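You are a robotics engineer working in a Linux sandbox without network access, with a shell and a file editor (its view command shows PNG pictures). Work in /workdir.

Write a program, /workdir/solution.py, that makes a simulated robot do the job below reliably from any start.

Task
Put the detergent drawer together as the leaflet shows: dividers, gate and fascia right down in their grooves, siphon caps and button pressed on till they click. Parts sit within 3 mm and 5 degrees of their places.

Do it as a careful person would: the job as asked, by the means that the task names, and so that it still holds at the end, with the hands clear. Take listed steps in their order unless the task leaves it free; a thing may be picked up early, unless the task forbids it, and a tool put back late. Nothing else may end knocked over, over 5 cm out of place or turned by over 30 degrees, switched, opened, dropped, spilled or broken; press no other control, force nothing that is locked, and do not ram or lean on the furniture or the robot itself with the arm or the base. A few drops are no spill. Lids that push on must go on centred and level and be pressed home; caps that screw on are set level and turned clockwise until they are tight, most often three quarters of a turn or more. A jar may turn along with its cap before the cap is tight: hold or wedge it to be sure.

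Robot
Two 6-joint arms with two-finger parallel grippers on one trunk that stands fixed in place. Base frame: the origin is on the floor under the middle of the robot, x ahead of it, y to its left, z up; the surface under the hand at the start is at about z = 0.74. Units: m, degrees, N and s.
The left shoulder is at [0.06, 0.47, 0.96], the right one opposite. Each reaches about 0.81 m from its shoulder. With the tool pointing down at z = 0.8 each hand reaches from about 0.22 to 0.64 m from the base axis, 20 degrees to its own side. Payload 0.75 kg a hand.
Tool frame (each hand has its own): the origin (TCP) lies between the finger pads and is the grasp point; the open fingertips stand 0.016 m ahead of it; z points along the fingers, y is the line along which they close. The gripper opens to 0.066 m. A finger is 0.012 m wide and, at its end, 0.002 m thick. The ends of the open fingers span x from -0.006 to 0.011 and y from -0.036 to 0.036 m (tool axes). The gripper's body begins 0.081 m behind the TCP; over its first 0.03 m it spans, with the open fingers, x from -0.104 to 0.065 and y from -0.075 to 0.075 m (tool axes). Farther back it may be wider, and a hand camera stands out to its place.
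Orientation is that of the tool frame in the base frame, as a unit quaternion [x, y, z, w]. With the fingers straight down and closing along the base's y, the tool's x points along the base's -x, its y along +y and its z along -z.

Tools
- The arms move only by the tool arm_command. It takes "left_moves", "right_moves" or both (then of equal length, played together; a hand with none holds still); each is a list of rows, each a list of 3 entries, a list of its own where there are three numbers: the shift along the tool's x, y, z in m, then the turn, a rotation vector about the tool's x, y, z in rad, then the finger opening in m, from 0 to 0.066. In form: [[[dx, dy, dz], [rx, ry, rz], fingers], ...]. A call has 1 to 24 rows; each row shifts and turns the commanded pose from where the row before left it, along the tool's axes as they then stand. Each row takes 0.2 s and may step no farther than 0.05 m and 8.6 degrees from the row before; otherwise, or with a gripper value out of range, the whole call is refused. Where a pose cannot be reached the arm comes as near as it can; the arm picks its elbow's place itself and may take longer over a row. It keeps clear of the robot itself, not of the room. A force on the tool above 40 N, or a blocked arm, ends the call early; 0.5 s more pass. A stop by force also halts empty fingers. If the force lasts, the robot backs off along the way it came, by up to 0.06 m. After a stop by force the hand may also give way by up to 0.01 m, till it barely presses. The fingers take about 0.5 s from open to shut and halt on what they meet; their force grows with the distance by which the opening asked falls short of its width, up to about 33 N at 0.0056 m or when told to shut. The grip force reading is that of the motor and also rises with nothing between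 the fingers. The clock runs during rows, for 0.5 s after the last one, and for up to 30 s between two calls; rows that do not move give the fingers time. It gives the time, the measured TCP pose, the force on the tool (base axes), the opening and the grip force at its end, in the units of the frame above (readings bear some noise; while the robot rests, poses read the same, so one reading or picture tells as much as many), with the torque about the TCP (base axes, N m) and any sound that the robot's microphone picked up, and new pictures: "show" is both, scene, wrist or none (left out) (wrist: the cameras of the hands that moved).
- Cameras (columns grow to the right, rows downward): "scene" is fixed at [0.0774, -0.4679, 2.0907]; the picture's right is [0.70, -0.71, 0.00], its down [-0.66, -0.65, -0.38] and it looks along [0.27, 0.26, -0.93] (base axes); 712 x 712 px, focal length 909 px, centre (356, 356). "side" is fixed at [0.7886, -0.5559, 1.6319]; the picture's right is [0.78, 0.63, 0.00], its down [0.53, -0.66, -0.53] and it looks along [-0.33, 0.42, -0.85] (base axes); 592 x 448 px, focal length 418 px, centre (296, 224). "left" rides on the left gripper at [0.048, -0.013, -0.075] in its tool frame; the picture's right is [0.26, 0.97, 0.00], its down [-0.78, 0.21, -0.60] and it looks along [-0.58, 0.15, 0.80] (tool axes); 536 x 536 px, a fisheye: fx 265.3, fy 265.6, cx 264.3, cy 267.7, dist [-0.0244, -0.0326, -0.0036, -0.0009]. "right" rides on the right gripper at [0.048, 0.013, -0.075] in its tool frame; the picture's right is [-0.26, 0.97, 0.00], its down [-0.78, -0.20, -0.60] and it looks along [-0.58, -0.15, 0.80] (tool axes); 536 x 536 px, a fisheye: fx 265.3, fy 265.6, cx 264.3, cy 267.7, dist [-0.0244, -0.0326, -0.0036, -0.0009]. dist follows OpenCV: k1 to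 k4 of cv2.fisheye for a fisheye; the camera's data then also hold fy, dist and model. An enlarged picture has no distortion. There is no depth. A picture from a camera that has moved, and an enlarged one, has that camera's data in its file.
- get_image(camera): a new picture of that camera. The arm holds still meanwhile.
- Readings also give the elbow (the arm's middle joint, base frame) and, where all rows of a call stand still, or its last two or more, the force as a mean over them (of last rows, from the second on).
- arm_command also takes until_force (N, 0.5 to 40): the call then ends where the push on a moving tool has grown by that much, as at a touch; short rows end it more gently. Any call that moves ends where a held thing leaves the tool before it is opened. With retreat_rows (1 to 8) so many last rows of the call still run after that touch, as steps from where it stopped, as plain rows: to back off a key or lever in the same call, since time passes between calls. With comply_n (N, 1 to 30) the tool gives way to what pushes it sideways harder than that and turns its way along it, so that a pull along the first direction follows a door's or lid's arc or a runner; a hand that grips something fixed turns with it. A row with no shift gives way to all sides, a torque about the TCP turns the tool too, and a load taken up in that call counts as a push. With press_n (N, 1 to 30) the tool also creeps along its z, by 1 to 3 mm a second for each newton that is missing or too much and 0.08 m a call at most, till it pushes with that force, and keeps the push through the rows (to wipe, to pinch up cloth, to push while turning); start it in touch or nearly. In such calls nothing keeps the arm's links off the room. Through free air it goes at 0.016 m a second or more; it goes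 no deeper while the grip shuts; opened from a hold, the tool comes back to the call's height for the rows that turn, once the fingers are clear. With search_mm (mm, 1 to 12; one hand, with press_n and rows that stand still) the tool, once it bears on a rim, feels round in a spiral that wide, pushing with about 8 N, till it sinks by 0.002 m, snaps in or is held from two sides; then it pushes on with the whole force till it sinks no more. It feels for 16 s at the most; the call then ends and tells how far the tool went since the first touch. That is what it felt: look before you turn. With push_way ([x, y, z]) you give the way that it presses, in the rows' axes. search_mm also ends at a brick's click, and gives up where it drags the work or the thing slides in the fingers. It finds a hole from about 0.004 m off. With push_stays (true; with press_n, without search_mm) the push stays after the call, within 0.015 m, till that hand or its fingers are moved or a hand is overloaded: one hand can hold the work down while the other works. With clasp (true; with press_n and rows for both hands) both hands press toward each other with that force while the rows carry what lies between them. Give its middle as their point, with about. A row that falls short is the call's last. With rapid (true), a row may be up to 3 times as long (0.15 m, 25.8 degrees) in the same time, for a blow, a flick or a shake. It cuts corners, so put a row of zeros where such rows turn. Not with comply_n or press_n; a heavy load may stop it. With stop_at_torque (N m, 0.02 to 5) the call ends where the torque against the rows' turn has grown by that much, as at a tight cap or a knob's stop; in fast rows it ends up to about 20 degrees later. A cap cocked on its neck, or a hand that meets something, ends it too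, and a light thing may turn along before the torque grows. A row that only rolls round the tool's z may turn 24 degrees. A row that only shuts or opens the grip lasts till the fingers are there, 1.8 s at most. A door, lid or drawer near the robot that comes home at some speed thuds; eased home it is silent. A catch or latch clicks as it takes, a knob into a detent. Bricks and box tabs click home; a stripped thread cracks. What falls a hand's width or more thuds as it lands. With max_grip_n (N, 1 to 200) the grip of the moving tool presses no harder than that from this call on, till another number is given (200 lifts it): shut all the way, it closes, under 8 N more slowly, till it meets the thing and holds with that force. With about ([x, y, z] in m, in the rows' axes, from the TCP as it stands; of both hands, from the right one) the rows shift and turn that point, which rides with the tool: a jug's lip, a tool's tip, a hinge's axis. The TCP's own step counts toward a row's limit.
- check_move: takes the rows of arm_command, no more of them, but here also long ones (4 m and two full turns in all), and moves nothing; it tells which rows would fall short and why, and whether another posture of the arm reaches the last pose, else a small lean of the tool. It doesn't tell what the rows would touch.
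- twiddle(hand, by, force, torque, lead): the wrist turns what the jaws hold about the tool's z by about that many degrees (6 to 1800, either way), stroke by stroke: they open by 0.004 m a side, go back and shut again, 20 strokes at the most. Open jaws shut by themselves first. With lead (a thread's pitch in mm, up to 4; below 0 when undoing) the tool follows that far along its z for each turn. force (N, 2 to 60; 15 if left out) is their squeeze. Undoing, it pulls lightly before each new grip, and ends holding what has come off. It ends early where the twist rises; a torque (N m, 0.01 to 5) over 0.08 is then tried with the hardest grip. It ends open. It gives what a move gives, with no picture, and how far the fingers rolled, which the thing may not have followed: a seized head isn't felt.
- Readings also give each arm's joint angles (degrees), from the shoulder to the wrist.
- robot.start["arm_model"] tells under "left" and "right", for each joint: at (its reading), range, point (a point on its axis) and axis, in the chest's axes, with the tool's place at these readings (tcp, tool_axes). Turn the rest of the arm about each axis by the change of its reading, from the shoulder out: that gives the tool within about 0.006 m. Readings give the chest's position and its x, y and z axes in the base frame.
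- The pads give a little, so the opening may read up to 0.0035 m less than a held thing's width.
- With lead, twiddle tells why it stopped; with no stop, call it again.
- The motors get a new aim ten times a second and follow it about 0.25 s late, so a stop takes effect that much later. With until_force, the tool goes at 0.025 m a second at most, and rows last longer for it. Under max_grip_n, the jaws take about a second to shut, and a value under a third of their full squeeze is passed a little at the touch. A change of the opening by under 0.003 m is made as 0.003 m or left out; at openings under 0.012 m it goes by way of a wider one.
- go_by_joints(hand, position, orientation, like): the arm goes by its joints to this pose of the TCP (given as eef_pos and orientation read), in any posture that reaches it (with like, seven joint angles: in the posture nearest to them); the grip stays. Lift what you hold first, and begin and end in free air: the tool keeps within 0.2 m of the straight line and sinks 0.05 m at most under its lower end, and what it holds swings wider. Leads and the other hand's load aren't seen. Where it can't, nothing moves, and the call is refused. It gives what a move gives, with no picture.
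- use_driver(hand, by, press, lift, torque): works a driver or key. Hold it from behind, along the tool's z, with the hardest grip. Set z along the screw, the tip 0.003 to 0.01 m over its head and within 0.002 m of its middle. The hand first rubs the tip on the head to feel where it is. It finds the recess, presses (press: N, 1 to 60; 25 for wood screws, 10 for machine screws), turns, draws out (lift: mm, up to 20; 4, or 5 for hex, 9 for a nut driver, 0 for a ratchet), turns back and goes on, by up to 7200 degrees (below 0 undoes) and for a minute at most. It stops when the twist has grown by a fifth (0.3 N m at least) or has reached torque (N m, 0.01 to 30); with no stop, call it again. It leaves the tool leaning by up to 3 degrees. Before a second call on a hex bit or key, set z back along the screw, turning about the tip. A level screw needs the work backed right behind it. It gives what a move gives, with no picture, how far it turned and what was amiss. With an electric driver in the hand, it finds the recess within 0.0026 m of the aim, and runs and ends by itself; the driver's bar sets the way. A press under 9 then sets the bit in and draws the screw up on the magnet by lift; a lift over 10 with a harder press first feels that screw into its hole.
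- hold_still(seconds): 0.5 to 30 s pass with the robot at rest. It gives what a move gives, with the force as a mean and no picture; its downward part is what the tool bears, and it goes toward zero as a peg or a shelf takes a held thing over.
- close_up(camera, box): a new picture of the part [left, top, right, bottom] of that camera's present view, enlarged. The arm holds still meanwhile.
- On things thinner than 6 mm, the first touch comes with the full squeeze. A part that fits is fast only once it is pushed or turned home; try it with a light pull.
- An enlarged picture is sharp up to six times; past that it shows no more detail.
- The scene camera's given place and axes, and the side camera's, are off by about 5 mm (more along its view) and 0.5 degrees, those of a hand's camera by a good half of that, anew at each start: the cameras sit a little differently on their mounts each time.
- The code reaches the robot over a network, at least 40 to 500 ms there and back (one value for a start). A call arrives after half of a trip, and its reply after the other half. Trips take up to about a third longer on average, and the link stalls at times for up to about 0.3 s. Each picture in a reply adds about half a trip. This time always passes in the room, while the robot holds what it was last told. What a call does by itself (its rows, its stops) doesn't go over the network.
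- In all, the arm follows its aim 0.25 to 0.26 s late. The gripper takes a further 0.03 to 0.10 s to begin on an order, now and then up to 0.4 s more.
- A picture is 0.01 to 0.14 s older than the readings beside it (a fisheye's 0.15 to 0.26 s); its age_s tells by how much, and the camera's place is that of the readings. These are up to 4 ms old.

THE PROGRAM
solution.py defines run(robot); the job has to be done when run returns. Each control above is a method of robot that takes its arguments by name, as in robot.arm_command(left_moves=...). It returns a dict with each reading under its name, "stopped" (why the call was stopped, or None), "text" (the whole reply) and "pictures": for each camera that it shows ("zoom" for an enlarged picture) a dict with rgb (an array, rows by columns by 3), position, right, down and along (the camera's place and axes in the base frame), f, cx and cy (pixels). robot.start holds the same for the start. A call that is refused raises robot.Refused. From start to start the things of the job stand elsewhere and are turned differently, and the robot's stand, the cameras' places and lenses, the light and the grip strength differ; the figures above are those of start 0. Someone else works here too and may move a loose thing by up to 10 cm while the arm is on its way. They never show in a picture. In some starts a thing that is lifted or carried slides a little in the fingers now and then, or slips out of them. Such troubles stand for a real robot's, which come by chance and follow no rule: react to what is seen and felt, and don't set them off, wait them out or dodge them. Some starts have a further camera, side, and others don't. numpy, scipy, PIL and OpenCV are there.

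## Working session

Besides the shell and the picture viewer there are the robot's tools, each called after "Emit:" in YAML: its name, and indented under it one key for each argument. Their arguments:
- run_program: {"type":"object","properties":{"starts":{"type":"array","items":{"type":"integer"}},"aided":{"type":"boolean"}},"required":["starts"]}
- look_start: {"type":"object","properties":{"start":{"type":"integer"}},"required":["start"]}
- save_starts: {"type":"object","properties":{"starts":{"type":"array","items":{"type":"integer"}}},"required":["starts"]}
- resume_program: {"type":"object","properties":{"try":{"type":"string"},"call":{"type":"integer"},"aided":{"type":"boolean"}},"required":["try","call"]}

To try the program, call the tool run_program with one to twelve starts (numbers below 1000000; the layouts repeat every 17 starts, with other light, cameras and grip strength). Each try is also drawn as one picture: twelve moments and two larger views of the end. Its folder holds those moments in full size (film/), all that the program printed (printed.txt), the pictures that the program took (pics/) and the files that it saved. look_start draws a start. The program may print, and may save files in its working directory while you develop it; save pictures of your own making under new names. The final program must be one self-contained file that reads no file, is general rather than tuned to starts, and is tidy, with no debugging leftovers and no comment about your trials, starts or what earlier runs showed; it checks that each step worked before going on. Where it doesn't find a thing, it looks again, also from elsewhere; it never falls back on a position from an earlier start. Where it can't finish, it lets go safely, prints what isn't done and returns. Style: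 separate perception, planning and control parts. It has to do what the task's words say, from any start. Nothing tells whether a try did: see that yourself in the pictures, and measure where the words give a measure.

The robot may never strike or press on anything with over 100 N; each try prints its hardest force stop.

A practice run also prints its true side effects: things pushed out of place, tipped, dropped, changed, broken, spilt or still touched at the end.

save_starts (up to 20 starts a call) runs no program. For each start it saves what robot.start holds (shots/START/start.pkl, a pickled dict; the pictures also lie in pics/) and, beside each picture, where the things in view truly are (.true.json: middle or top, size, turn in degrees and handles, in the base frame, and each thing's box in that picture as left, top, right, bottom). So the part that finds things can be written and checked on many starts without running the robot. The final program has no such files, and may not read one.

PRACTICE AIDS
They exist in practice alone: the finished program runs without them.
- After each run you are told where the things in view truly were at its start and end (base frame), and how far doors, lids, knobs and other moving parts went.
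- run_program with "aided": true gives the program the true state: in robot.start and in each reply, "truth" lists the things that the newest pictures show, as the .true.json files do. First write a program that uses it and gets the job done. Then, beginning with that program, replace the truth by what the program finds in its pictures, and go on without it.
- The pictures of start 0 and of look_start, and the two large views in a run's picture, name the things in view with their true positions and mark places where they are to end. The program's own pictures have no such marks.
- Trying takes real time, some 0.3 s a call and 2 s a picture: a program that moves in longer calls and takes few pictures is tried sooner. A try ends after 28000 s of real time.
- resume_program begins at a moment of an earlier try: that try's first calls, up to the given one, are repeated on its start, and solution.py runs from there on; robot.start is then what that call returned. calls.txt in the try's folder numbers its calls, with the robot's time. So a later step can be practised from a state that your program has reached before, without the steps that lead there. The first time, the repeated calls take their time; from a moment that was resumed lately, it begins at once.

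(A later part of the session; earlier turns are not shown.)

```bash
cd /workdir && cat src/00_head.py src/05_dev.py src/10_geometry.py src/20_kinematics.py src/25_shapes.py
```

```text
"""Puts the detergent drawer together as its leaflet shows."""

import itertools

import cv2
import numpy as np
from numpy.linalg import norm
from scipy import ndimage
from scipy.spatial import ConvexHull
from scipy.spatial.transform import Rotation
def note(*words):  #DEV
    pass  #DEV
# ======================================================================================
# Geometry
# ======================================================================================

MM = 1e-3
MM_DEG = np.repeat([MM, np.radians(1)], 3)
X, Y, Z = np.eye(3)


def pose(position=(0, 0, 0), rotation=np.eye(3)):
    T = np.eye(4)
    T[:3, :3], T[:3, 3] = rotation, position
    return T


def inverse(T):
    return pose(-T[:3, :3].T @ T[:3, 3], T[:3, :3].T)


def exp_rot(vector):
    return cv2.Rodrigues(np.asarray(vector, float))[0]


def log_rot(R):
    return Rotation.from_matrix(R).as_rotvec()


def rot(axis, degrees):
    return exp_rot(np.asarray(axis, float) * np.radians(degrees))


def apply(T, points):
    return np.asarray(points, float) @ T[:3, :3].T + T[:3, 3]


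def shifted(T, shift):
    return pose(T[:3, 3] + shift, T[:3, :3])


def turned(T, R, about):
    """T turned by R about a point, both given in the frame that T is given in."""
    return pose(about + R @ (T[:3, 3] - about), R @ T[:3, :3])


def nudged(T, step):
    """T moved by a shift and a rotation vector along its own axes."""
    return T @ pose(step[:3], exp_rot(step[3:]))


def difference(A, B):
    """The step that nudges A onto B."""
    D = inverse(A) @ B
    return np.r_[D[:3, 3], log_rot(D[:3, :3])]


def gap(A, B):
    """Distance (m) and angle (degrees) between two poses."""
    step = difference(A, B)
    return norm(step[:3]), np.degrees(norm(step[3:]))


def between(A, B, share):
    return nudged(A, share * difference(A, B))


def unit(v):
    return v / (norm(v, axis=-1, keepdims=True) + 1e-12)


def ramp(value, low, high):
    return np.clip((value - low) / (high - low), 0, 1)


def wrap(degrees):
    return (degrees + 180.0) % 360.0 - 180.0


def heading(v):
    return np.degrees(np.arctan2(v[1], v[0]))


def flat_pose(x, y, z, yaw):
    return pose((x, y, z), rot(Z, yaw))


class Solid:
    """A convex piece of a shape, given by its corners in millimetres."""

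    def __init__(self, corners, tone):
        self.corners = np.asarray(corners, float) * MM
        self.tone = tone
        hull = ConvexHull(self.corners / MM)
        planes, face_of = [], []
        for equation in hull.equations:
            same = [i for i, p in enumerate(planes) if np.abs(p - equation).max() < 1e-5]
            face_of.append(same[0] if same else len(planes))
            if not same:
                planes.append(equation)
        self.normals = np.array(planes)[:, :3]
        self.offsets = -np.array(planes)[:, 3] * MM
        edges = {}
        for a, (simplex, neighbours) in enumerate(zip(hull.simplices, hull.neighbors)):
            for k, b in enumerate(neighbours):
                if face_of[a] < face_of[b]:
                    edges[tuple(sorted(np.delete(simplex, k)))] = (face_of[a], face_of[b])
        self.edges = np.array(list(edges))
        self.edge_faces = np.array(list(edges.values()))
        self.centre = (self.corners.min(0) + self.corners.max(0)) / 2
        self.radius = norm(self.corners - self.centre, axis=1).max()

    def cast(self, origin, rays):
        """Distance along each ray to this solid (inf for a miss) and the face that is hit."""
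        slopes = rays @ self.normals.T
        room = self.offsets - self.normals @ origin
        slopes[np.abs(slopes) < 1e-12] = 1e-12
        t = room / slopes
        entering = np.where(slopes < 0, t, -np.inf)
        face = entering.argmax(1)
        near = entering[np.arange(len(rays)), face]
        far = np.where(slopes > 0, t, np.inf).min(1)
        return np.where((near < far) & (near > 0), near, np.inf), face

    def distance(self, points):
        """A lower bound of the distance from each point, negative inside."""
        return (points @ self.normals.T - self.offsets).max(1)


def box(xs, ys, zs):
    return [(x, y, z) for x in xs for y in ys for z in zs]


def lathe(profile, x=0.0, y=0.0, sides=24):
    """Corners of a body of revolution about z from (radius, z) pairs."""
    angles = np.linspace(0, 2 * np.pi, sides, endpoint=False)
    return [(x + r * np.cos(a), y + r * np.sin(a), z) for r, z in profile for a in angles]
class Kinematics:
    """One arm: turn, shoulder, elbow, forearm roll, wrist and tool roll, in radians."""

    def __init__(self, model, chest):
        points = np.array(model["point"]) + chest
        self.shoulder = points[1]
        upper = points[3] - points[1]
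        self.upper, self.fore = norm(upper), norm(points[5] - points[3])
        self.hand = norm(np.array(model["tcp"]) + chest - points[5])
        outward = np.cross(model["axis"][1], Z)
        self.bend = np.arctan2(upper @ outward, upper[2]) - np.radians(model["at"][1])
        self.limits = np.radians(np.delete(model["range"], 2, axis=0))
        sense = np.sign(model["axis"][0][2])
        self.sense = np.array([sense, 1, 1, sense, 1, sense])

    def from_reading(self, angles):
        return np.radians(np.delete(angles, 2)) * self.sense

    def links(self, q):
        """The tool's pose, and a point and the direction of each joint's axis."""
        base = exp_rot(Z * q[0])
        elbow = self.shoulder + self.upper * (base @ exp_rot(Y * (q[1] + self.bend)))[:, 2]
        forearm = base @ exp_rot(Y * (q[1] + q[2]))
        wrist = elbow + self.fore * forearm[:, 2]
        rolled = forearm @ exp_rot(Z * q[3])
        R = rolled @ exp_rot(Y * q[4]) @ exp_rot(Z * q[5])
        points = np.array([self.shoulder, self.shoulder, elbow, wrist, wrist, wrist])
        axes = np.array([Z, base[:, 1], base[:, 1], forearm[:, 2], rolled[:, 1], R[:, 2]])
        return pose(wrist + self.hand * R[:, 2], R), points, axes

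    def forward(self, q):
        return self.links(q)[0]

    def jacobian(self, q):
        """Nudge of the tool for a turn of each joint."""
        T, points, axes = self.links(q)
        return np.c_[np.cross(axes, T[:3, 3] - points) @ T[:3, :3], axes @ T[:3, :3]].T

    def solve(self, T):
        """Joint angles for poses (..., 4, 4); out of reach the arm is stretched toward them."""
        R = T[..., :3, :3]
        wrist = T[..., :3, 3] - self.hand * R[..., 2] - self.shoulder
        turn = np.arctan2(wrist[..., 1], wrist[..., 0])
        reach = np.minimum(norm(wrist, axis=-1), self.upper + self.fore - 1e-6)
        slant = np.arctan2(np.hypot(wrist[..., 0], wrist[..., 1]), wrist[..., 2])
        spare = (self.upper ** 2 - self.fore ** 2) / reach
        upper = slant - np.arccos(np.clip((reach + spare) / (2 * self.upper), -1, 1))
        fore = slant + np.arccos(np.clip((reach - spare) / (2 * self.fore), -1, 1))
        c, s, cf, sf = np.cos(turn), np.sin(turn), np.cos(fore), np.sin(fore)
        forearm = np.stack([np.stack([c * cf, s * cf, -sf], -1), np.stack([-s, c, 0 * c], -1),
                            np.stack([c * sf, s * sf, cf], -1)], -2)
        W = forearm @ R
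        return np.stack([turn, upper - self.bend, fore - upper + self.bend,
                         np.arctan2(W[..., 1, 2], W[..., 0, 2]), np.arccos(np.clip(W[..., 2, 2], -1, 1)),
                         np.arctan2(W[..., 2, 1], -W[..., 2, 0])], -1)

    def slack(self, q):
        """Degrees to the nearest joint limit, stretched elbow or straight wrist."""
        room = np.minimum(q - self.limits[:, 0], self.limits[:, 1] - q)
        elbow = (q[..., 2] - self.bend - np.radians(10)) / 2
        wrist = q[..., 4] - np.radians(14)
        return np.degrees(np.minimum(np.minimum(room.min(-1), elbow), wrist))
# ======================================================================================
# The things of the job (millimetres, origin under the middle of each)
# ======================================================================================

TABLE = 0.74
BOARD = 9 * MM


def solids(tone, *pieces):
    return [Solid(corners, tone) for corners in pieces]


def groove(place, foot, top):
    """Two ribs with a flared mouth; place maps (across, out from the wall, z) to the thing."""
    levels = [(foot, 1.75), (top - 3, 1.75), (top, 3.1)]
    return [[place(side * across, out, z) for z, inner in levels for across in (inner, 4.3) for out in (0, 4)]
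            for side in (-1, 1)]


def drawer_shape():
    pieces = [box((-115, 115), (-58, 58), (0, 4))]
    for s in (-1, 1):
        pieces += [box((-115, 115), (55 * s, 58 * s), (4, 48)), box((112 * s, 115 * s), (-55, 55), (4, 48)),
                   box((-115, -112), (58 * s, 63 * s), (0, 44)) + box((-114.2, -112.8), (58 * s, 61 * s), (48,)),
                   box((99 + 4.25 * s, 99 + 8 * s), (-38, -18), (4, 44)),
                   box((94.75, 103.25), (-28 + 6.3 * s, -28 + 10 * s), (4, 44))]
        pieces += groove(lambda across, out, z: (s * (112 - out), across, z), 4, 48)
    for x, s in GROOVES:
        pieces += groove(lambda across, out, z: (x + across, s * (55 - out), z), 4, 48)
    for x in POSTS:
        pieces += [lathe([(4, 6), (4, 32.8), (2.8, 34)], x, 28), lathe([(7, 4), (7, 6)], x, 28)]
    return solids("white", *pieces)


def long_divider_shape():
    pieces = [box((-111.5, 111.5), (-1.5, 1.5), (0, 44))]
    for x, s in GROOVES:
        pieces += groove(lambda across, out, z: (x + across, s * (1.5 + out), z), 0, 44)
    return solids("white", *pieces)


def fascia_shape():
    """The slab with its finger recess lies at x < 0, the channels for the drawer at x > 0."""
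    arc = np.linspace(0, np.pi / 2, 5)

    def rounded(ends, xs):
        return [(x, s * (69 + 6 * np.cos(a)), 35 + t * (29 + 6 * np.sin(a)))
                for x in xs for s in ends for t in (-1, 1) for a in arc]

    front = (-12, -4)
    pieces = [rounded((-1, 1), (-4, 0)), box(front, (-42, 42), (0, 14)), box(front, (-42, 42), (36, 70)),
              box((0, 2.8), (-50, 50), (48, 51))]
    for s in (-1, 1):
        pieces += [rounded((s,), front) + box(front, (42 * s,), (0, 70)),
                   box((0, 7), (63.3 * s, 67 * s), (0, 47)), box((3.5, 7), (58.4 * s, 63.3 * s), (0, 47))]
    return solids("white", *pieces)


def cover_shape():
    return (solids("blue", box((-75, 75), (-29, 29), (6, 9)), box((-20, 20), (-2.8, 2.8), (9, 21)))
            + solids("hole", *(lathe([(12, 8.5), (12, 9.05)], x) for x in (-55, 55))))


def button_shape():
    head = [(s * (6.1 + r * np.cos(a)), t * (9.1 + r * np.sin(a)), z) for s in (-1, 1) for t in (-1, 1)
            for a in (0, np.pi / 4, np.pi / 2) for r, z in ((0.6, 12), (1.9, 13.3), (1.9, 24.7), (0.6, 26))]
    return solids("orange", head, box((-4, 4), (-6, 6), (2, 12)) + box((-2.8, 2.8), (-4.8, 4.8), (0,)))


def divider_board_shape():
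    rails = [box((x + 1.9 * s, x + 7.9 * s), (y - 20, y + 20), (9, 20)) for x, y in RAILS for s in (-1, 1)]
    rails += [box(xs, (-30, 30), (9, 20)) for xs in ((-60, -51), (-82, -73))]
    return solids("wood", box((-110, 110), (-120, 120), (0, 9))) + solids("peg", *rails)


def siphon_board_shape():
    holders = [box((x - 20, x + 20), (85 + 1.9 * s, 85 + 7.9 * s), (9, 20)) for x in (-75, 75) for s in (-1, 1)]
    holders += [lathe([(3.8, 9), (3.8, 19)], x, -70, 12) for x in (-70, 0)] + [box((55, 85), (-85, -55), (9, 22))]
    return solids("wood", box((-125, 125), (-120, 120), (0, 9))) + solids("peg", *holders)


GROOVES = ((-36, 1), (38, 1), (-10, -1))
POSTS = (1, 75)
RAILS = ((5, 50), (70, 50), (38, -60))


class Kind:
    """A shape, the ways it can rest, and the turns about z that leave it the same."""

    def __init__(self, shape, rests=(), turns=1):
        self.solids, self.tone, self.turns = shape, shape[0].tone, turns
        self.corners = np.concatenate([solid.corners for solid in shape])
        self.corners = self.corners[ConvexHull(self.corners).vertices]
        self.centre = (self.corners.min(0) + self.corners.max(0)) / 2
        self.radius = norm(self.corners - self.centre, axis=1).max()
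        self.rests = [np.eye(3)] + [rot(axis, 90) for axis in rests]

    def resting(self, R, x, y, floor):
        """The pose, turned by R, with the middle over (x, y) and the lowest corner on the floor."""
        middle = R @ self.centre
        return pose((x - middle[0], y - middle[1], floor - (self.corners @ R[2]).min()), R)


KINDS = {
    "leaflet": Kind(solids("white", [(x, y, z) for x in (-210, 210) for y, z in ((-96, 0), (38, 265), (96, 0))])),
    "drawer": Kind(drawer_shape()),
    "divider board": Kind(divider_board_shape()),
    "siphon board": Kind(siphon_board_shape()),
    "long divider": Kind(long_divider_shape(), (X, -X)),
    "short divider": Kind(solids("grey", box((-26.5, 26.5), (-1.5, 1.5), (0, 44))), (X,), 2),
    "gate": Kind(solids("blue", box((-26.5, 26.5), (-1.5, 1.5), (0, 40)), box((-11, 11), (-1.5, 1.5), (40, 54))),
                 (X,), 2),
    "cap": Kind(solids("green", lathe([(8, 0), (8, 38.5), (6.5, 40)]))
                + solids("hole", lathe([(4.5, -0.05), (4.5, 0.5)])), (Y,), 24),
    "cover": Kind(cover_shape(), (), 2),
    "button": Kind(button_shape(), (Y, X), 2),
    "fascia": Kind(fascia_shape(), (Y, -Y)),
}
FURNITURE = ("leaflet", "drawer", "divider board", "siphon board")
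```

```bash
cd /workdir && cat src/30_edges.py src/35_calibration.py src/40_cameras.py
```

```text
# ======================================================================================
# Perception: fitting shapes to the edges in pictures
# ======================================================================================

TONES = ("other", "white", "blue", "green", "orange", "grey", "wood", "peg", "hole", "robot")
TONE = {name: i for i, name in enumerate(TONES)}
LIGHTNESS = np.array([0.33, 0.95, 0.45, 0.40, 0.50, 0.33, 0.62, 0.33, np.nan, np.nan])


class Frame:
    """A pose relative to a parent frame (or the room), with how well it is known."""

    def __init__(self, T, parent=None, spread=None):
        self.T, self.parent = T.copy(), parent
        self.expected, self.information = None, None
        if spread is not None:
            self.expect(spread)

    def expect(self, spread, T=None):
        """Lets fits move the frame; spread is in mm and degrees along its own axes."""
        if T is not None:
            self.T = T.copy()
        sigma = np.asarray(spread, float) * MM_DEG
        self.expected, self.information = self.T.copy(), np.diag(sigma ** -2.0)

    def world(self):
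        return self.T if self.parent is None else self.parent.world() @ self.T

    def chain(self):
        return [self] + (self.parent.chain() if self.parent else [])


class Body:
    """Solids that ride on a frame."""

    def __init__(self, solids, frame):
        self.solids, self.frame = solids, frame


class View:
    """One undistorted picture, and the frame of the camera that took it."""

    def __init__(self, picture, frame):
        self.frame, self.f = frame, picture["f"]
        self.centre = np.array([picture["cx"], picture["cy"]]) - 0.5
        self.rgb = picture["rgb"]
        self.image = cv2.GaussianBlur(self.rgb.astype(np.float32), (0, 0), 0.7)
        self.size = np.array(self.rgb.shape[1::-1])
        self.blockers = []

    def project(self, points):
        local = apply(inverse(self.frame.world()), points)
        return local[..., :2] / np.maximum(local[..., 2:], 1e-3) * self.f + self.centre

    def rays(self, pixels):
        plane = (np.asarray(pixels, float) - self.centre) / self.f
        local = np.concatenate([plane, np.ones(plane.shape[:-1] + (1,))], -1)
        return unit(local) @ self.frame.world()[:3, :3].T

    def contains(self, pixels, margin=2):
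        return ((pixels >= margin) & (pixels <= self.size - 1 - margin)).all(-1)

    def sample(self, pixels, image=None):
        image = self.image if image is None else image
        grid = pixels.reshape(len(pixels), -1, 2).astype(np.float32)
        values = cv2.remap(image, grid[..., 0], grid[..., 1], cv2.INTER_LINEAR,
                           borderMode=cv2.BORDER_REPLICATE)
        return values.reshape(pixels.shape[:-1] + image.shape[2:])


def cast(bodies, origin, rays):
    """What each ray meets first: distance, tone, surface normal and the body's index."""
    depth = np.full(len(rays), np.inf)
    tone, owner = np.zeros(len(rays), int), np.full(len(rays), -1)
    normal = np.tile(Z, (len(rays), 1))
    for index, body in enumerate(bodies):
        T = body.frame.world()
        local_origin, local_rays = apply(inverse(T), origin), rays @ T[:3, :3]
        for solid in body.solids:
            towards = solid.centre - local_origin
            slack = towards @ towards - solid.radius ** 2
            close = np.flatnonzero(local_rays @ towards >= np.sqrt(slack) if slack > 0
                                   else np.ones(len(rays), bool))
            if not len(close):
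                continue
            t, face = solid.cast(local_origin, local_rays[close])
            nearer = t < depth[close]
            hit = close[nearer]
            depth[hit], tone[hit], owner[hit] = t[nearer], TONE[solid.tone], index
            normal[hit] = solid.normals[face[nearer]] @ T[:3, :3].T
    return depth, tone, normal, owner


def tone_match(tone, colours):
    """How well colours (..., 3) suit the tones of their rows, from 0 to 1."""
    r, g, b = np.moveaxis(colours + 6.0, -1, 0)
    blue = ramp(b / r, 1.15, 1.5)
    green = ramp(g / np.maximum(r, b), 1.08, 1.3)
    orange = ramp(r / g, 1.5, 1.8) * ramp(r / b, 2.4, 3.2)
    plain = 1 - np.maximum(np.maximum(blue, green), orange)
    pale = ramp(b / r, 0.55, 0.75)
    by_tone = {"blue": blue, "green": green, "orange": orange, "grey": plain * pale,
               "white": plain * (0.3 + 0.7 * pale) * ramp(g, 35, 70),
               "wood": plain * (1 - ramp(b / r, 0.72, 0.9))}
    match = np.ones(r.shape)
    for name, value in by_tone.items():
        rows = tone == TONE[name]
        match[rows] = value[rows]
    return match


class Edges:
    """Points on the edges of a body that a view should show, and what the view has there."""

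    def __init__(self, view, body, bodies, spacing, reach):
        self.view, self.body = view, body
        self._choose_points(spacing)
        if len(self.points):
            self._keep_visible([b for b in bodies if b is not body] + view.blockers, reach)
        if len(self.points):
            self._read_profiles(reach)

    def _choose_points(self, spacing):
        view, T = self.view, self.body.frame.world()
        eye = apply(inverse(T), view.frame.world()[:3, 3])
        ends, source = [], []
        for number, solid in enumerate(self.body.solids):
            facing = (solid.normals @ eye > solid.offsets)[solid.edge_faces]
            pair = solid.normals[solid.edge_faces]
            sharp = (pair[:, 0] * pair[:, 1]).sum(1) < 0.85
            shown = np.flatnonzero((facing[:, 0] != facing[:, 1]) | (facing.all(1) & sharp))
            ends.append(solid.corners[solid.edges[shown]])
            source.append(np.c_[np.full(len(shown), number), shown])
        ends, source = np.concatenate(ends), np.concatenate(source)
        pixels = view.project(apply(T, ends))
        length = np.minimum(norm(pixels[:, 1] - pixels[:, 0], axis=1), 2500)
        counts = np.round(np.where(length > 2.5, np.maximum(length / spacing, 1), 0)).astype(int)
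        edge = np.repeat(np.arange(len(ends)), counts)
        rank = np.arange(len(edge)) - np.repeat(np.cumsum(counts) - counts, counts)
        self.share, self.source = (rank + 0.5) / counts[edge], source[edge]
        along = ends[edge, 1] - ends[edge, 0]
        self.points = ends[edge, 0] + self.share[:, None] * along
        self.weight = np.minimum(length[edge] / counts[edge] / spacing, 1.0)
        self.pixels = view.project(apply(T, self.points))
        tangent = unit(view.project(apply(T, self.points + 1e-4 * unit(along))) - self.pixels)
        self.normal = np.c_[-tangent[:, 1], tangent[:, 0]]
        ahead = apply(inverse(view.frame.world()) @ T, self.points)[:, 2] > 0.02
        self._keep(view.contains(self.pixels, 4) & ahead)

    def _keep(self, rows):
        for name in ("points", "pixels", "normal", "weight", "share", "source"):
            setattr(self, name, getattr(self, name)[rows])

    def _keep_visible(self, others, reach):
        view, count = self.view, len(self.points)
        eye = view.frame.world()[:3, 3]
        distance = norm(apply(self.body.frame.world(), self.points) - eye, axis=1)
        sides = np.concatenate([self.pixels - 0.25 * self.normal, self.pixels + 0.25 * self.normal])
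        depth, tone, normal, owner = (a.reshape((2, count) + a.shape[1:]) for a in
                                      cast([self.body] + others, eye, view.rays(sides)))
        slack = np.maximum(0.4 * MM, 3 * distance / view.f)
        seen = (depth > distance - slack).all(0) & (owner == 0).any(0)
        step = (depth.max(0) > distance + 3 * slack)
        crease = (normal[0] * normal[1]).sum(1) < 0.85
        keep = seen & (step | crease | (tone[0] != tone[1])) & (tone != TONE["robot"]).all(0)
        shade = LIGHTNESS[tone] * (0.6 + 0.4 * np.clip(normal[..., 2], 0, 1))
        contrast = np.nan_to_num(np.log(shade[1] / shade[0]))
        self._keep(keep)
        self.tones = tone[:, keep]
        self.polarity = np.where(np.abs(contrast) > 0.4, np.sign(contrast), 0)[keep]
        outline = self.tones[0] != self.tones[1]
        self.weight = self.weight * np.where(outline, 1.0, 0.5)
        self.outline = outline

    def _read_profiles(self, reach):
        view = self.view
        self.pitch = max(1.0, reach / 16)
        image = view.image if self.pitch < 1.5 else cv2.GaussianBlur(view.image, (0, 0), 0.5 * self.pitch)
        count = int(np.ceil(reach / self.pitch)) + 2
        offsets = np.arange(-count, count + 1) * self.pitch
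        line = self.pixels[:, None] + offsets[:, None] * self.normal[:, None]
        tangent = np.c_[self.normal[:, 1], -self.normal[:, 0]][:, None] * 1.5 * self.pitch
        back, middle, ahead = (view.sample(line + k * tangent, image) for k in (-1, 0, 1))
        colours = (back + middle + ahead) / 3
        level = colours.mean(2)
        scale = 25.0 + (level[:, 1:-3] + level[:, 3:-1]) / 2
        change = (colours[:, 3:-1] - colours[:, 1:-3]) / scale[..., None]
        lengthwise = norm((ahead - back)[:, 2:-2], axis=2) / scale / 1.5
        strength = np.maximum(norm(change, axis=2) - 1.5 * lengthwise, 0)
        wrong_way = change.sum(2) * self.polarity[:, None] < 0
        suits = (tone_match(self.tones[0], colours[:, :-4]) * tone_match(self.tones[1], colours[:, 4:]))
        for side, beyond in ((0, colours[:, 4:]), (1, colours[:, :-4])):
            vivid = np.isin(self.tones[side], [TONE[t] for t in ("blue", "green", "orange")]) & self.outline
            suits *= 1 - 0.8 * vivid[:, None] * tone_match(self.tones[side], beyond) ** 2 * (self.pitch > 1.5)
            wrong_way[vivid] = False
        slope = norm(colours[:, 3:-1] - colours[:, 1:-3], axis=2)
        left, centre, right = slope[:, :-2], slope[:, 1:-1], slope[:, 2:]
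        peak = (centre > left) & (centre >= right)
        fine = 0.5 * (left - right) / np.minimum(left - 2 * centre + right, -1e-6)
        quality = strength ** 2 / (strength ** 2 + 0.12 ** 2) * (0.1 + 0.9 * suits)
        quality = (quality * np.where(wrong_way, 0.1, 1) * view.contains(line[:, 2:-2]))[:, 1:-1] * peak
        best = np.argsort(-quality, axis=1)[:, :5]
        self.quality = np.take_along_axis(quality, best, 1)
        self.found = np.take_along_axis(offsets[3:-3] + self.pitch * np.clip(fine, -0.5, 0.5), best, 1)

    def offsets(self, T=None):
        """How far the points now lie, along their normals, from where they were laid out."""
        T = self.body.frame.world() if T is None else T
        return ((self.view.project(apply(T, self.points)) - self.pixels) * self.normal).sum(1)

    def pull(self, sigma):
        """For each point: how far its edge is away in pixels, and how much that is to be trusted."""
        miss = self.found - self.offsets()[:, None]
        belief = self.quality * np.exp(-0.5 * (miss / sigma) ** 2)
        total = belief.sum(1) + 1e-9
        return (belief * miss).sum(1) / total, self.weight * total / (total + 0.15)

    def support(self, sigma=1.0):
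        """For each point, from 0 to 1, how clearly the picture has an edge right there."""
        miss = self.found - self.offsets()[:, None]
        return (self.quality * np.exp(-0.5 * (miss / sigma) ** 2)).max(1)

    def jacobian(self, frame):
        """Change of the offsets with a nudge of the frame."""
        sign = (frame in self.body.frame.chain()) - (frame in self.view.frame.chain())
        if not sign:
            return np.zeros((len(self.points), 6))
        camera, F = self.view.frame.world(), frame.world()
        world = apply(self.body.frame.world(), self.points)
        local = apply(inverse(camera), world)
        depth = np.maximum(local[:, 2:], 1e-3)
        gradient = np.c_[self.normal, -(self.normal * local[:, :2]).sum(1, keepdims=True) / depth]
        gradient = (gradient * self.view.f / depth) @ camera[:3, :3].T @ F[:3, :3]
        return sign * np.c_[gradient, np.cross(apply(inverse(F), world), gradient)]


def lay_out(views, targets, others, spacing, reach):
    """Edges of all targets in all views; reach is in metres at the target."""
    result = []
    for view, body in itertools.product(views, targets):
        eye = view.frame.world()[:3, 3]
        distance = norm(apply(body.frame.world(), body.solids[0].centre) - eye)
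        pixels = float(np.clip(reach * view.f / distance, 4, 110))
        edges = Edges(view, body, list(targets) + list(others), spacing, pixels)
        if len(edges.points):
            edges.reach = pixels
            result.append(edges)
    return result


def settle(groups, frames, shares):
    """Gauss-Newton steps that draw the edges onto what was found, over a shrinking range."""
    size = 6 * len(frames)
    information = np.zeros((size, size))
    for share in shares:
        information, gradient = np.zeros((size, size)), np.zeros(size)
        for edges in groups:
            sigma = max(share * edges.reach, 0.9 * edges.pitch)
            miss, trust = edges.pull(sigma)
            J = np.hstack([edges.jacobian(frame) for frame in frames])
            trust = trust / (sigma ** 2 * max(1.0, trust.sum() / 60))
            information += (J * trust[:, None]).T @ J
            gradient += J.T @ (trust * miss)
        for k, frame in enumerate(frames):
            block = slice(6 * k, 6 * k + 6)
            information[block, block] += frame.information
            gradient[block] -= frame.information @ difference(frame.expected, frame.T)
        for frame, step in zip(frames, np.linalg.solve(information, gradient).reshape(-1, 6)):
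            frame.T = nudged(frame.T, step)
    return information


def fit(views, targets, frames, others=(), reach=0.004):
    """Moves the frames till the targets' edges lie on those of the views, coarse to fine."""
    reaches = [reach]
    while reaches[-1] > 0.0011:
        reaches.append(reaches[-1] / 2.5)
    for r in reaches:
        groups = lay_out(views, targets, others, 7 if r == reaches[-1] else 11, r)
        information = settle(groups, frames, (0.5, 0.5, 0.4, 0.3, 0.25, 0.2, 0.15, 0.15))
    return Fit(groups, frames, information)


class Fit:
    """The outcome of a fit."""

    def __init__(self, groups, frames, information):
        self.groups, self.frames = groups, frames
        self.covariance = np.linalg.inv(information)

    def amount(self, body):
        return sum(g.weight.sum() for g in self.groups if g.body is body)

    def score(self, body):
        """The share of the body's expected edges that the pictures bear out."""
        met = sum((g.weight * g.support(1.2 * g.pitch)).sum() for g in self.groups if g.body is body)
        return met / (self.amount(body) + 3)

    def merit(self, body):
        """Edges borne out less edges missed: for choosing between rival poses."""
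        return (self.score(body) - 0.3) * (self.amount(body) + 3)

    def spread(self, frame):
        k = 6 * self.frames.index(frame)
        return np.sqrt(np.diag(self.covariance)[k:k + 6]) / MM_DEG
class Calibration:
    """Learns where a tool truly is, given its readings, from what its camera sees.

    The error is a sum of joint offsets, offsets fixed in the room and in the tool, a part that
    drifts as the posture changes, and play, which any small move may change.
    """

    STEADY = np.r_[np.radians([1.0, 1.2, 1.5, 3.0, 3.0, 3.0]), np.full(3, 0.008), np.radians([0.7] * 3),
                   np.full(3, 0.003), np.radians([0.7] * 3)]
    DRIFT = np.r_[np.full(3, 0.0018), np.radians([0.6] * 3)]
    PLAY = np.r_[np.full(3, 0.0006), np.radians([0.3] * 3)]

    def __init__(self, kinematics, q):
        self.kinematics, self.q = kinematics, q
        self.state = np.zeros(30)
        self.covariance = np.diag(np.r_[self.STEADY, self.DRIFT, self.PLAY] ** 2)

    def _fading(self, q):
        way = np.degrees(norm(q - self.q))
        return np.r_[np.ones(18), np.full(6, np.exp(-way / 60)), np.full(6, np.exp(-way / 1.5))]

    def _basis(self, q):
        R = self.kinematics.forward(q)[:3, :3]
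        room = np.kron(np.eye(2), R.T)
        J = self.kinematics.jacobian(q)
        return np.hstack([J, room, np.eye(6), room, room])

    def error(self, q):
        return self._basis(q) @ (self.state * self._fading(q))

    def true_pose(self, q):
        return nudged(self.kinematics.forward(q), self.error(q))

    def joints_for(self, T):
        """The joint readings at which the tool truly stands at T."""
        q = self.kinematics.solve(T)
        for _ in range(5):
            q = self.kinematics.solve(T @ inverse(nudged(np.eye(4), self.error(q))))
        return q

    def move_to(self, q):
        fading = self._fading(q)
        fresh = np.r_[np.zeros(18), self.DRIFT, self.PLAY] ** 2 * (1 - fading ** 2)
        self.state = self.state * fading
        self.covariance = self.covariance * np.outer(fading, fading) + np.diag(fresh)
        self.q = q

    def uncertainty(self):
        A = self._basis(self.q)
        return A @ self.covariance @ A.T

    def learn(self, T, covariance):
        """Takes in a fit of the tool's pose that began from this calibration's own belief."""
        A, prior = self._basis(self.q), self.uncertainty()
        gain = self.covariance @ A.T @ np.linalg.inv(prior)
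        self.state = self.state + gain @ (difference(self.kinematics.forward(self.q), T) - A @ self.state)
        self.covariance = self.covariance - 0.97 * gain @ (prior - covariance) @ gain.T
# ======================================================================================
# Perception: cameras
# ======================================================================================

def camera_pose(picture):
    u, _, vt = np.linalg.svd(np.c_[picture["right"], picture["down"], picture["along"]])
    return pose(picture["position"], u @ vt)


class FixedCamera:
    """A camera in the room; stitches enlarged pictures into one sharp view of a region."""

    def __init__(self, robot, name):
        self.robot, self.name = robot, name
        self.frame = Frame(camera_pose(robot.start["pictures"][name]), spread=(4, 4, 9, 0.4, 0.4, 0.1))

    def view(self, region, zoom=3):
        """A view of the convex region spanned by these points."""
        picture = self.robot.get_image(camera=self.name)["pictures"][self.name]
        whole = View(picture, self.frame)
        wanted = np.zeros(whole.rgb.shape[:2], np.uint8)
        cv2.fillConvexPoly(wanted, cv2.convexHull(np.round(whole.project(region)).astype(np.int32)), 1)
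        canvas = cv2.resize(whole.rgb, None, fx=zoom, fy=zoom, interpolation=cv2.INTER_CUBIC).astype(np.float32)
        sharp = dict(f=picture["f"] * zoom, cx=picture["cx"] * zoom, cy=picture["cy"] * zoom)
        width, height = whole.size // zoom + 2
        rows = np.flatnonzero(wanted.any(1))
        for top in self._starts(rows, height, whole.size[1]):
            columns = np.flatnonzero(wanted[top:top + height].any(0))
            for left in self._starts(columns, width, whole.size[0]):
                part = [int(v) for v in (left, top, left + width, top + height)]
                self._paste(canvas, sharp, self.robot.close_up(camera=self.name, box=part)["pictures"]["zoom"])
        return View(dict(sharp, rgb=canvas), self.frame)

    @staticmethod
    def _starts(indices, size, limit):
        if not len(indices):
            return []
        count = (indices[-1] - indices[0]) // size + 1
        first = (indices[0] + indices[-1] + 1 - count * size) // 2
        return np.clip(first + size * np.arange(count), 0, limit - size)

    @staticmethod
    def _paste(canvas, camera, tile):
        """Lays a tile on the canvas, with the canvas's own exposure."""
        scale = camera["f"] / tile["f"]
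        corner = np.array([camera["cx"], camera["cy"]]) - scale * np.array([tile["cx"], tile["cy"]])
        low = np.maximum(np.ceil(corner), 0).astype(int)
        high = np.minimum(corner + scale * np.array(tile["rgb"].shape[1::-1]), canvas.shape[1::-1]).astype(int)
        warp = np.c_[np.eye(2) * scale, corner - low + (scale - 1) / 2]
        patch = cv2.warpAffine(tile["rgb"].astype(np.float32), warp, tuple(int(v) for v in high - low),
                               flags=cv2.INTER_CUBIC, borderMode=cv2.BORDER_REPLICATE)
        old = canvas[low[1]:high[1], low[0]:high[0]]
        old[:] = np.maximum(patch, 0) * np.median((old[::5, ::5] + 1) / (np.abs(patch[::5, ::5]) + 1), axis=(0, 1))
```

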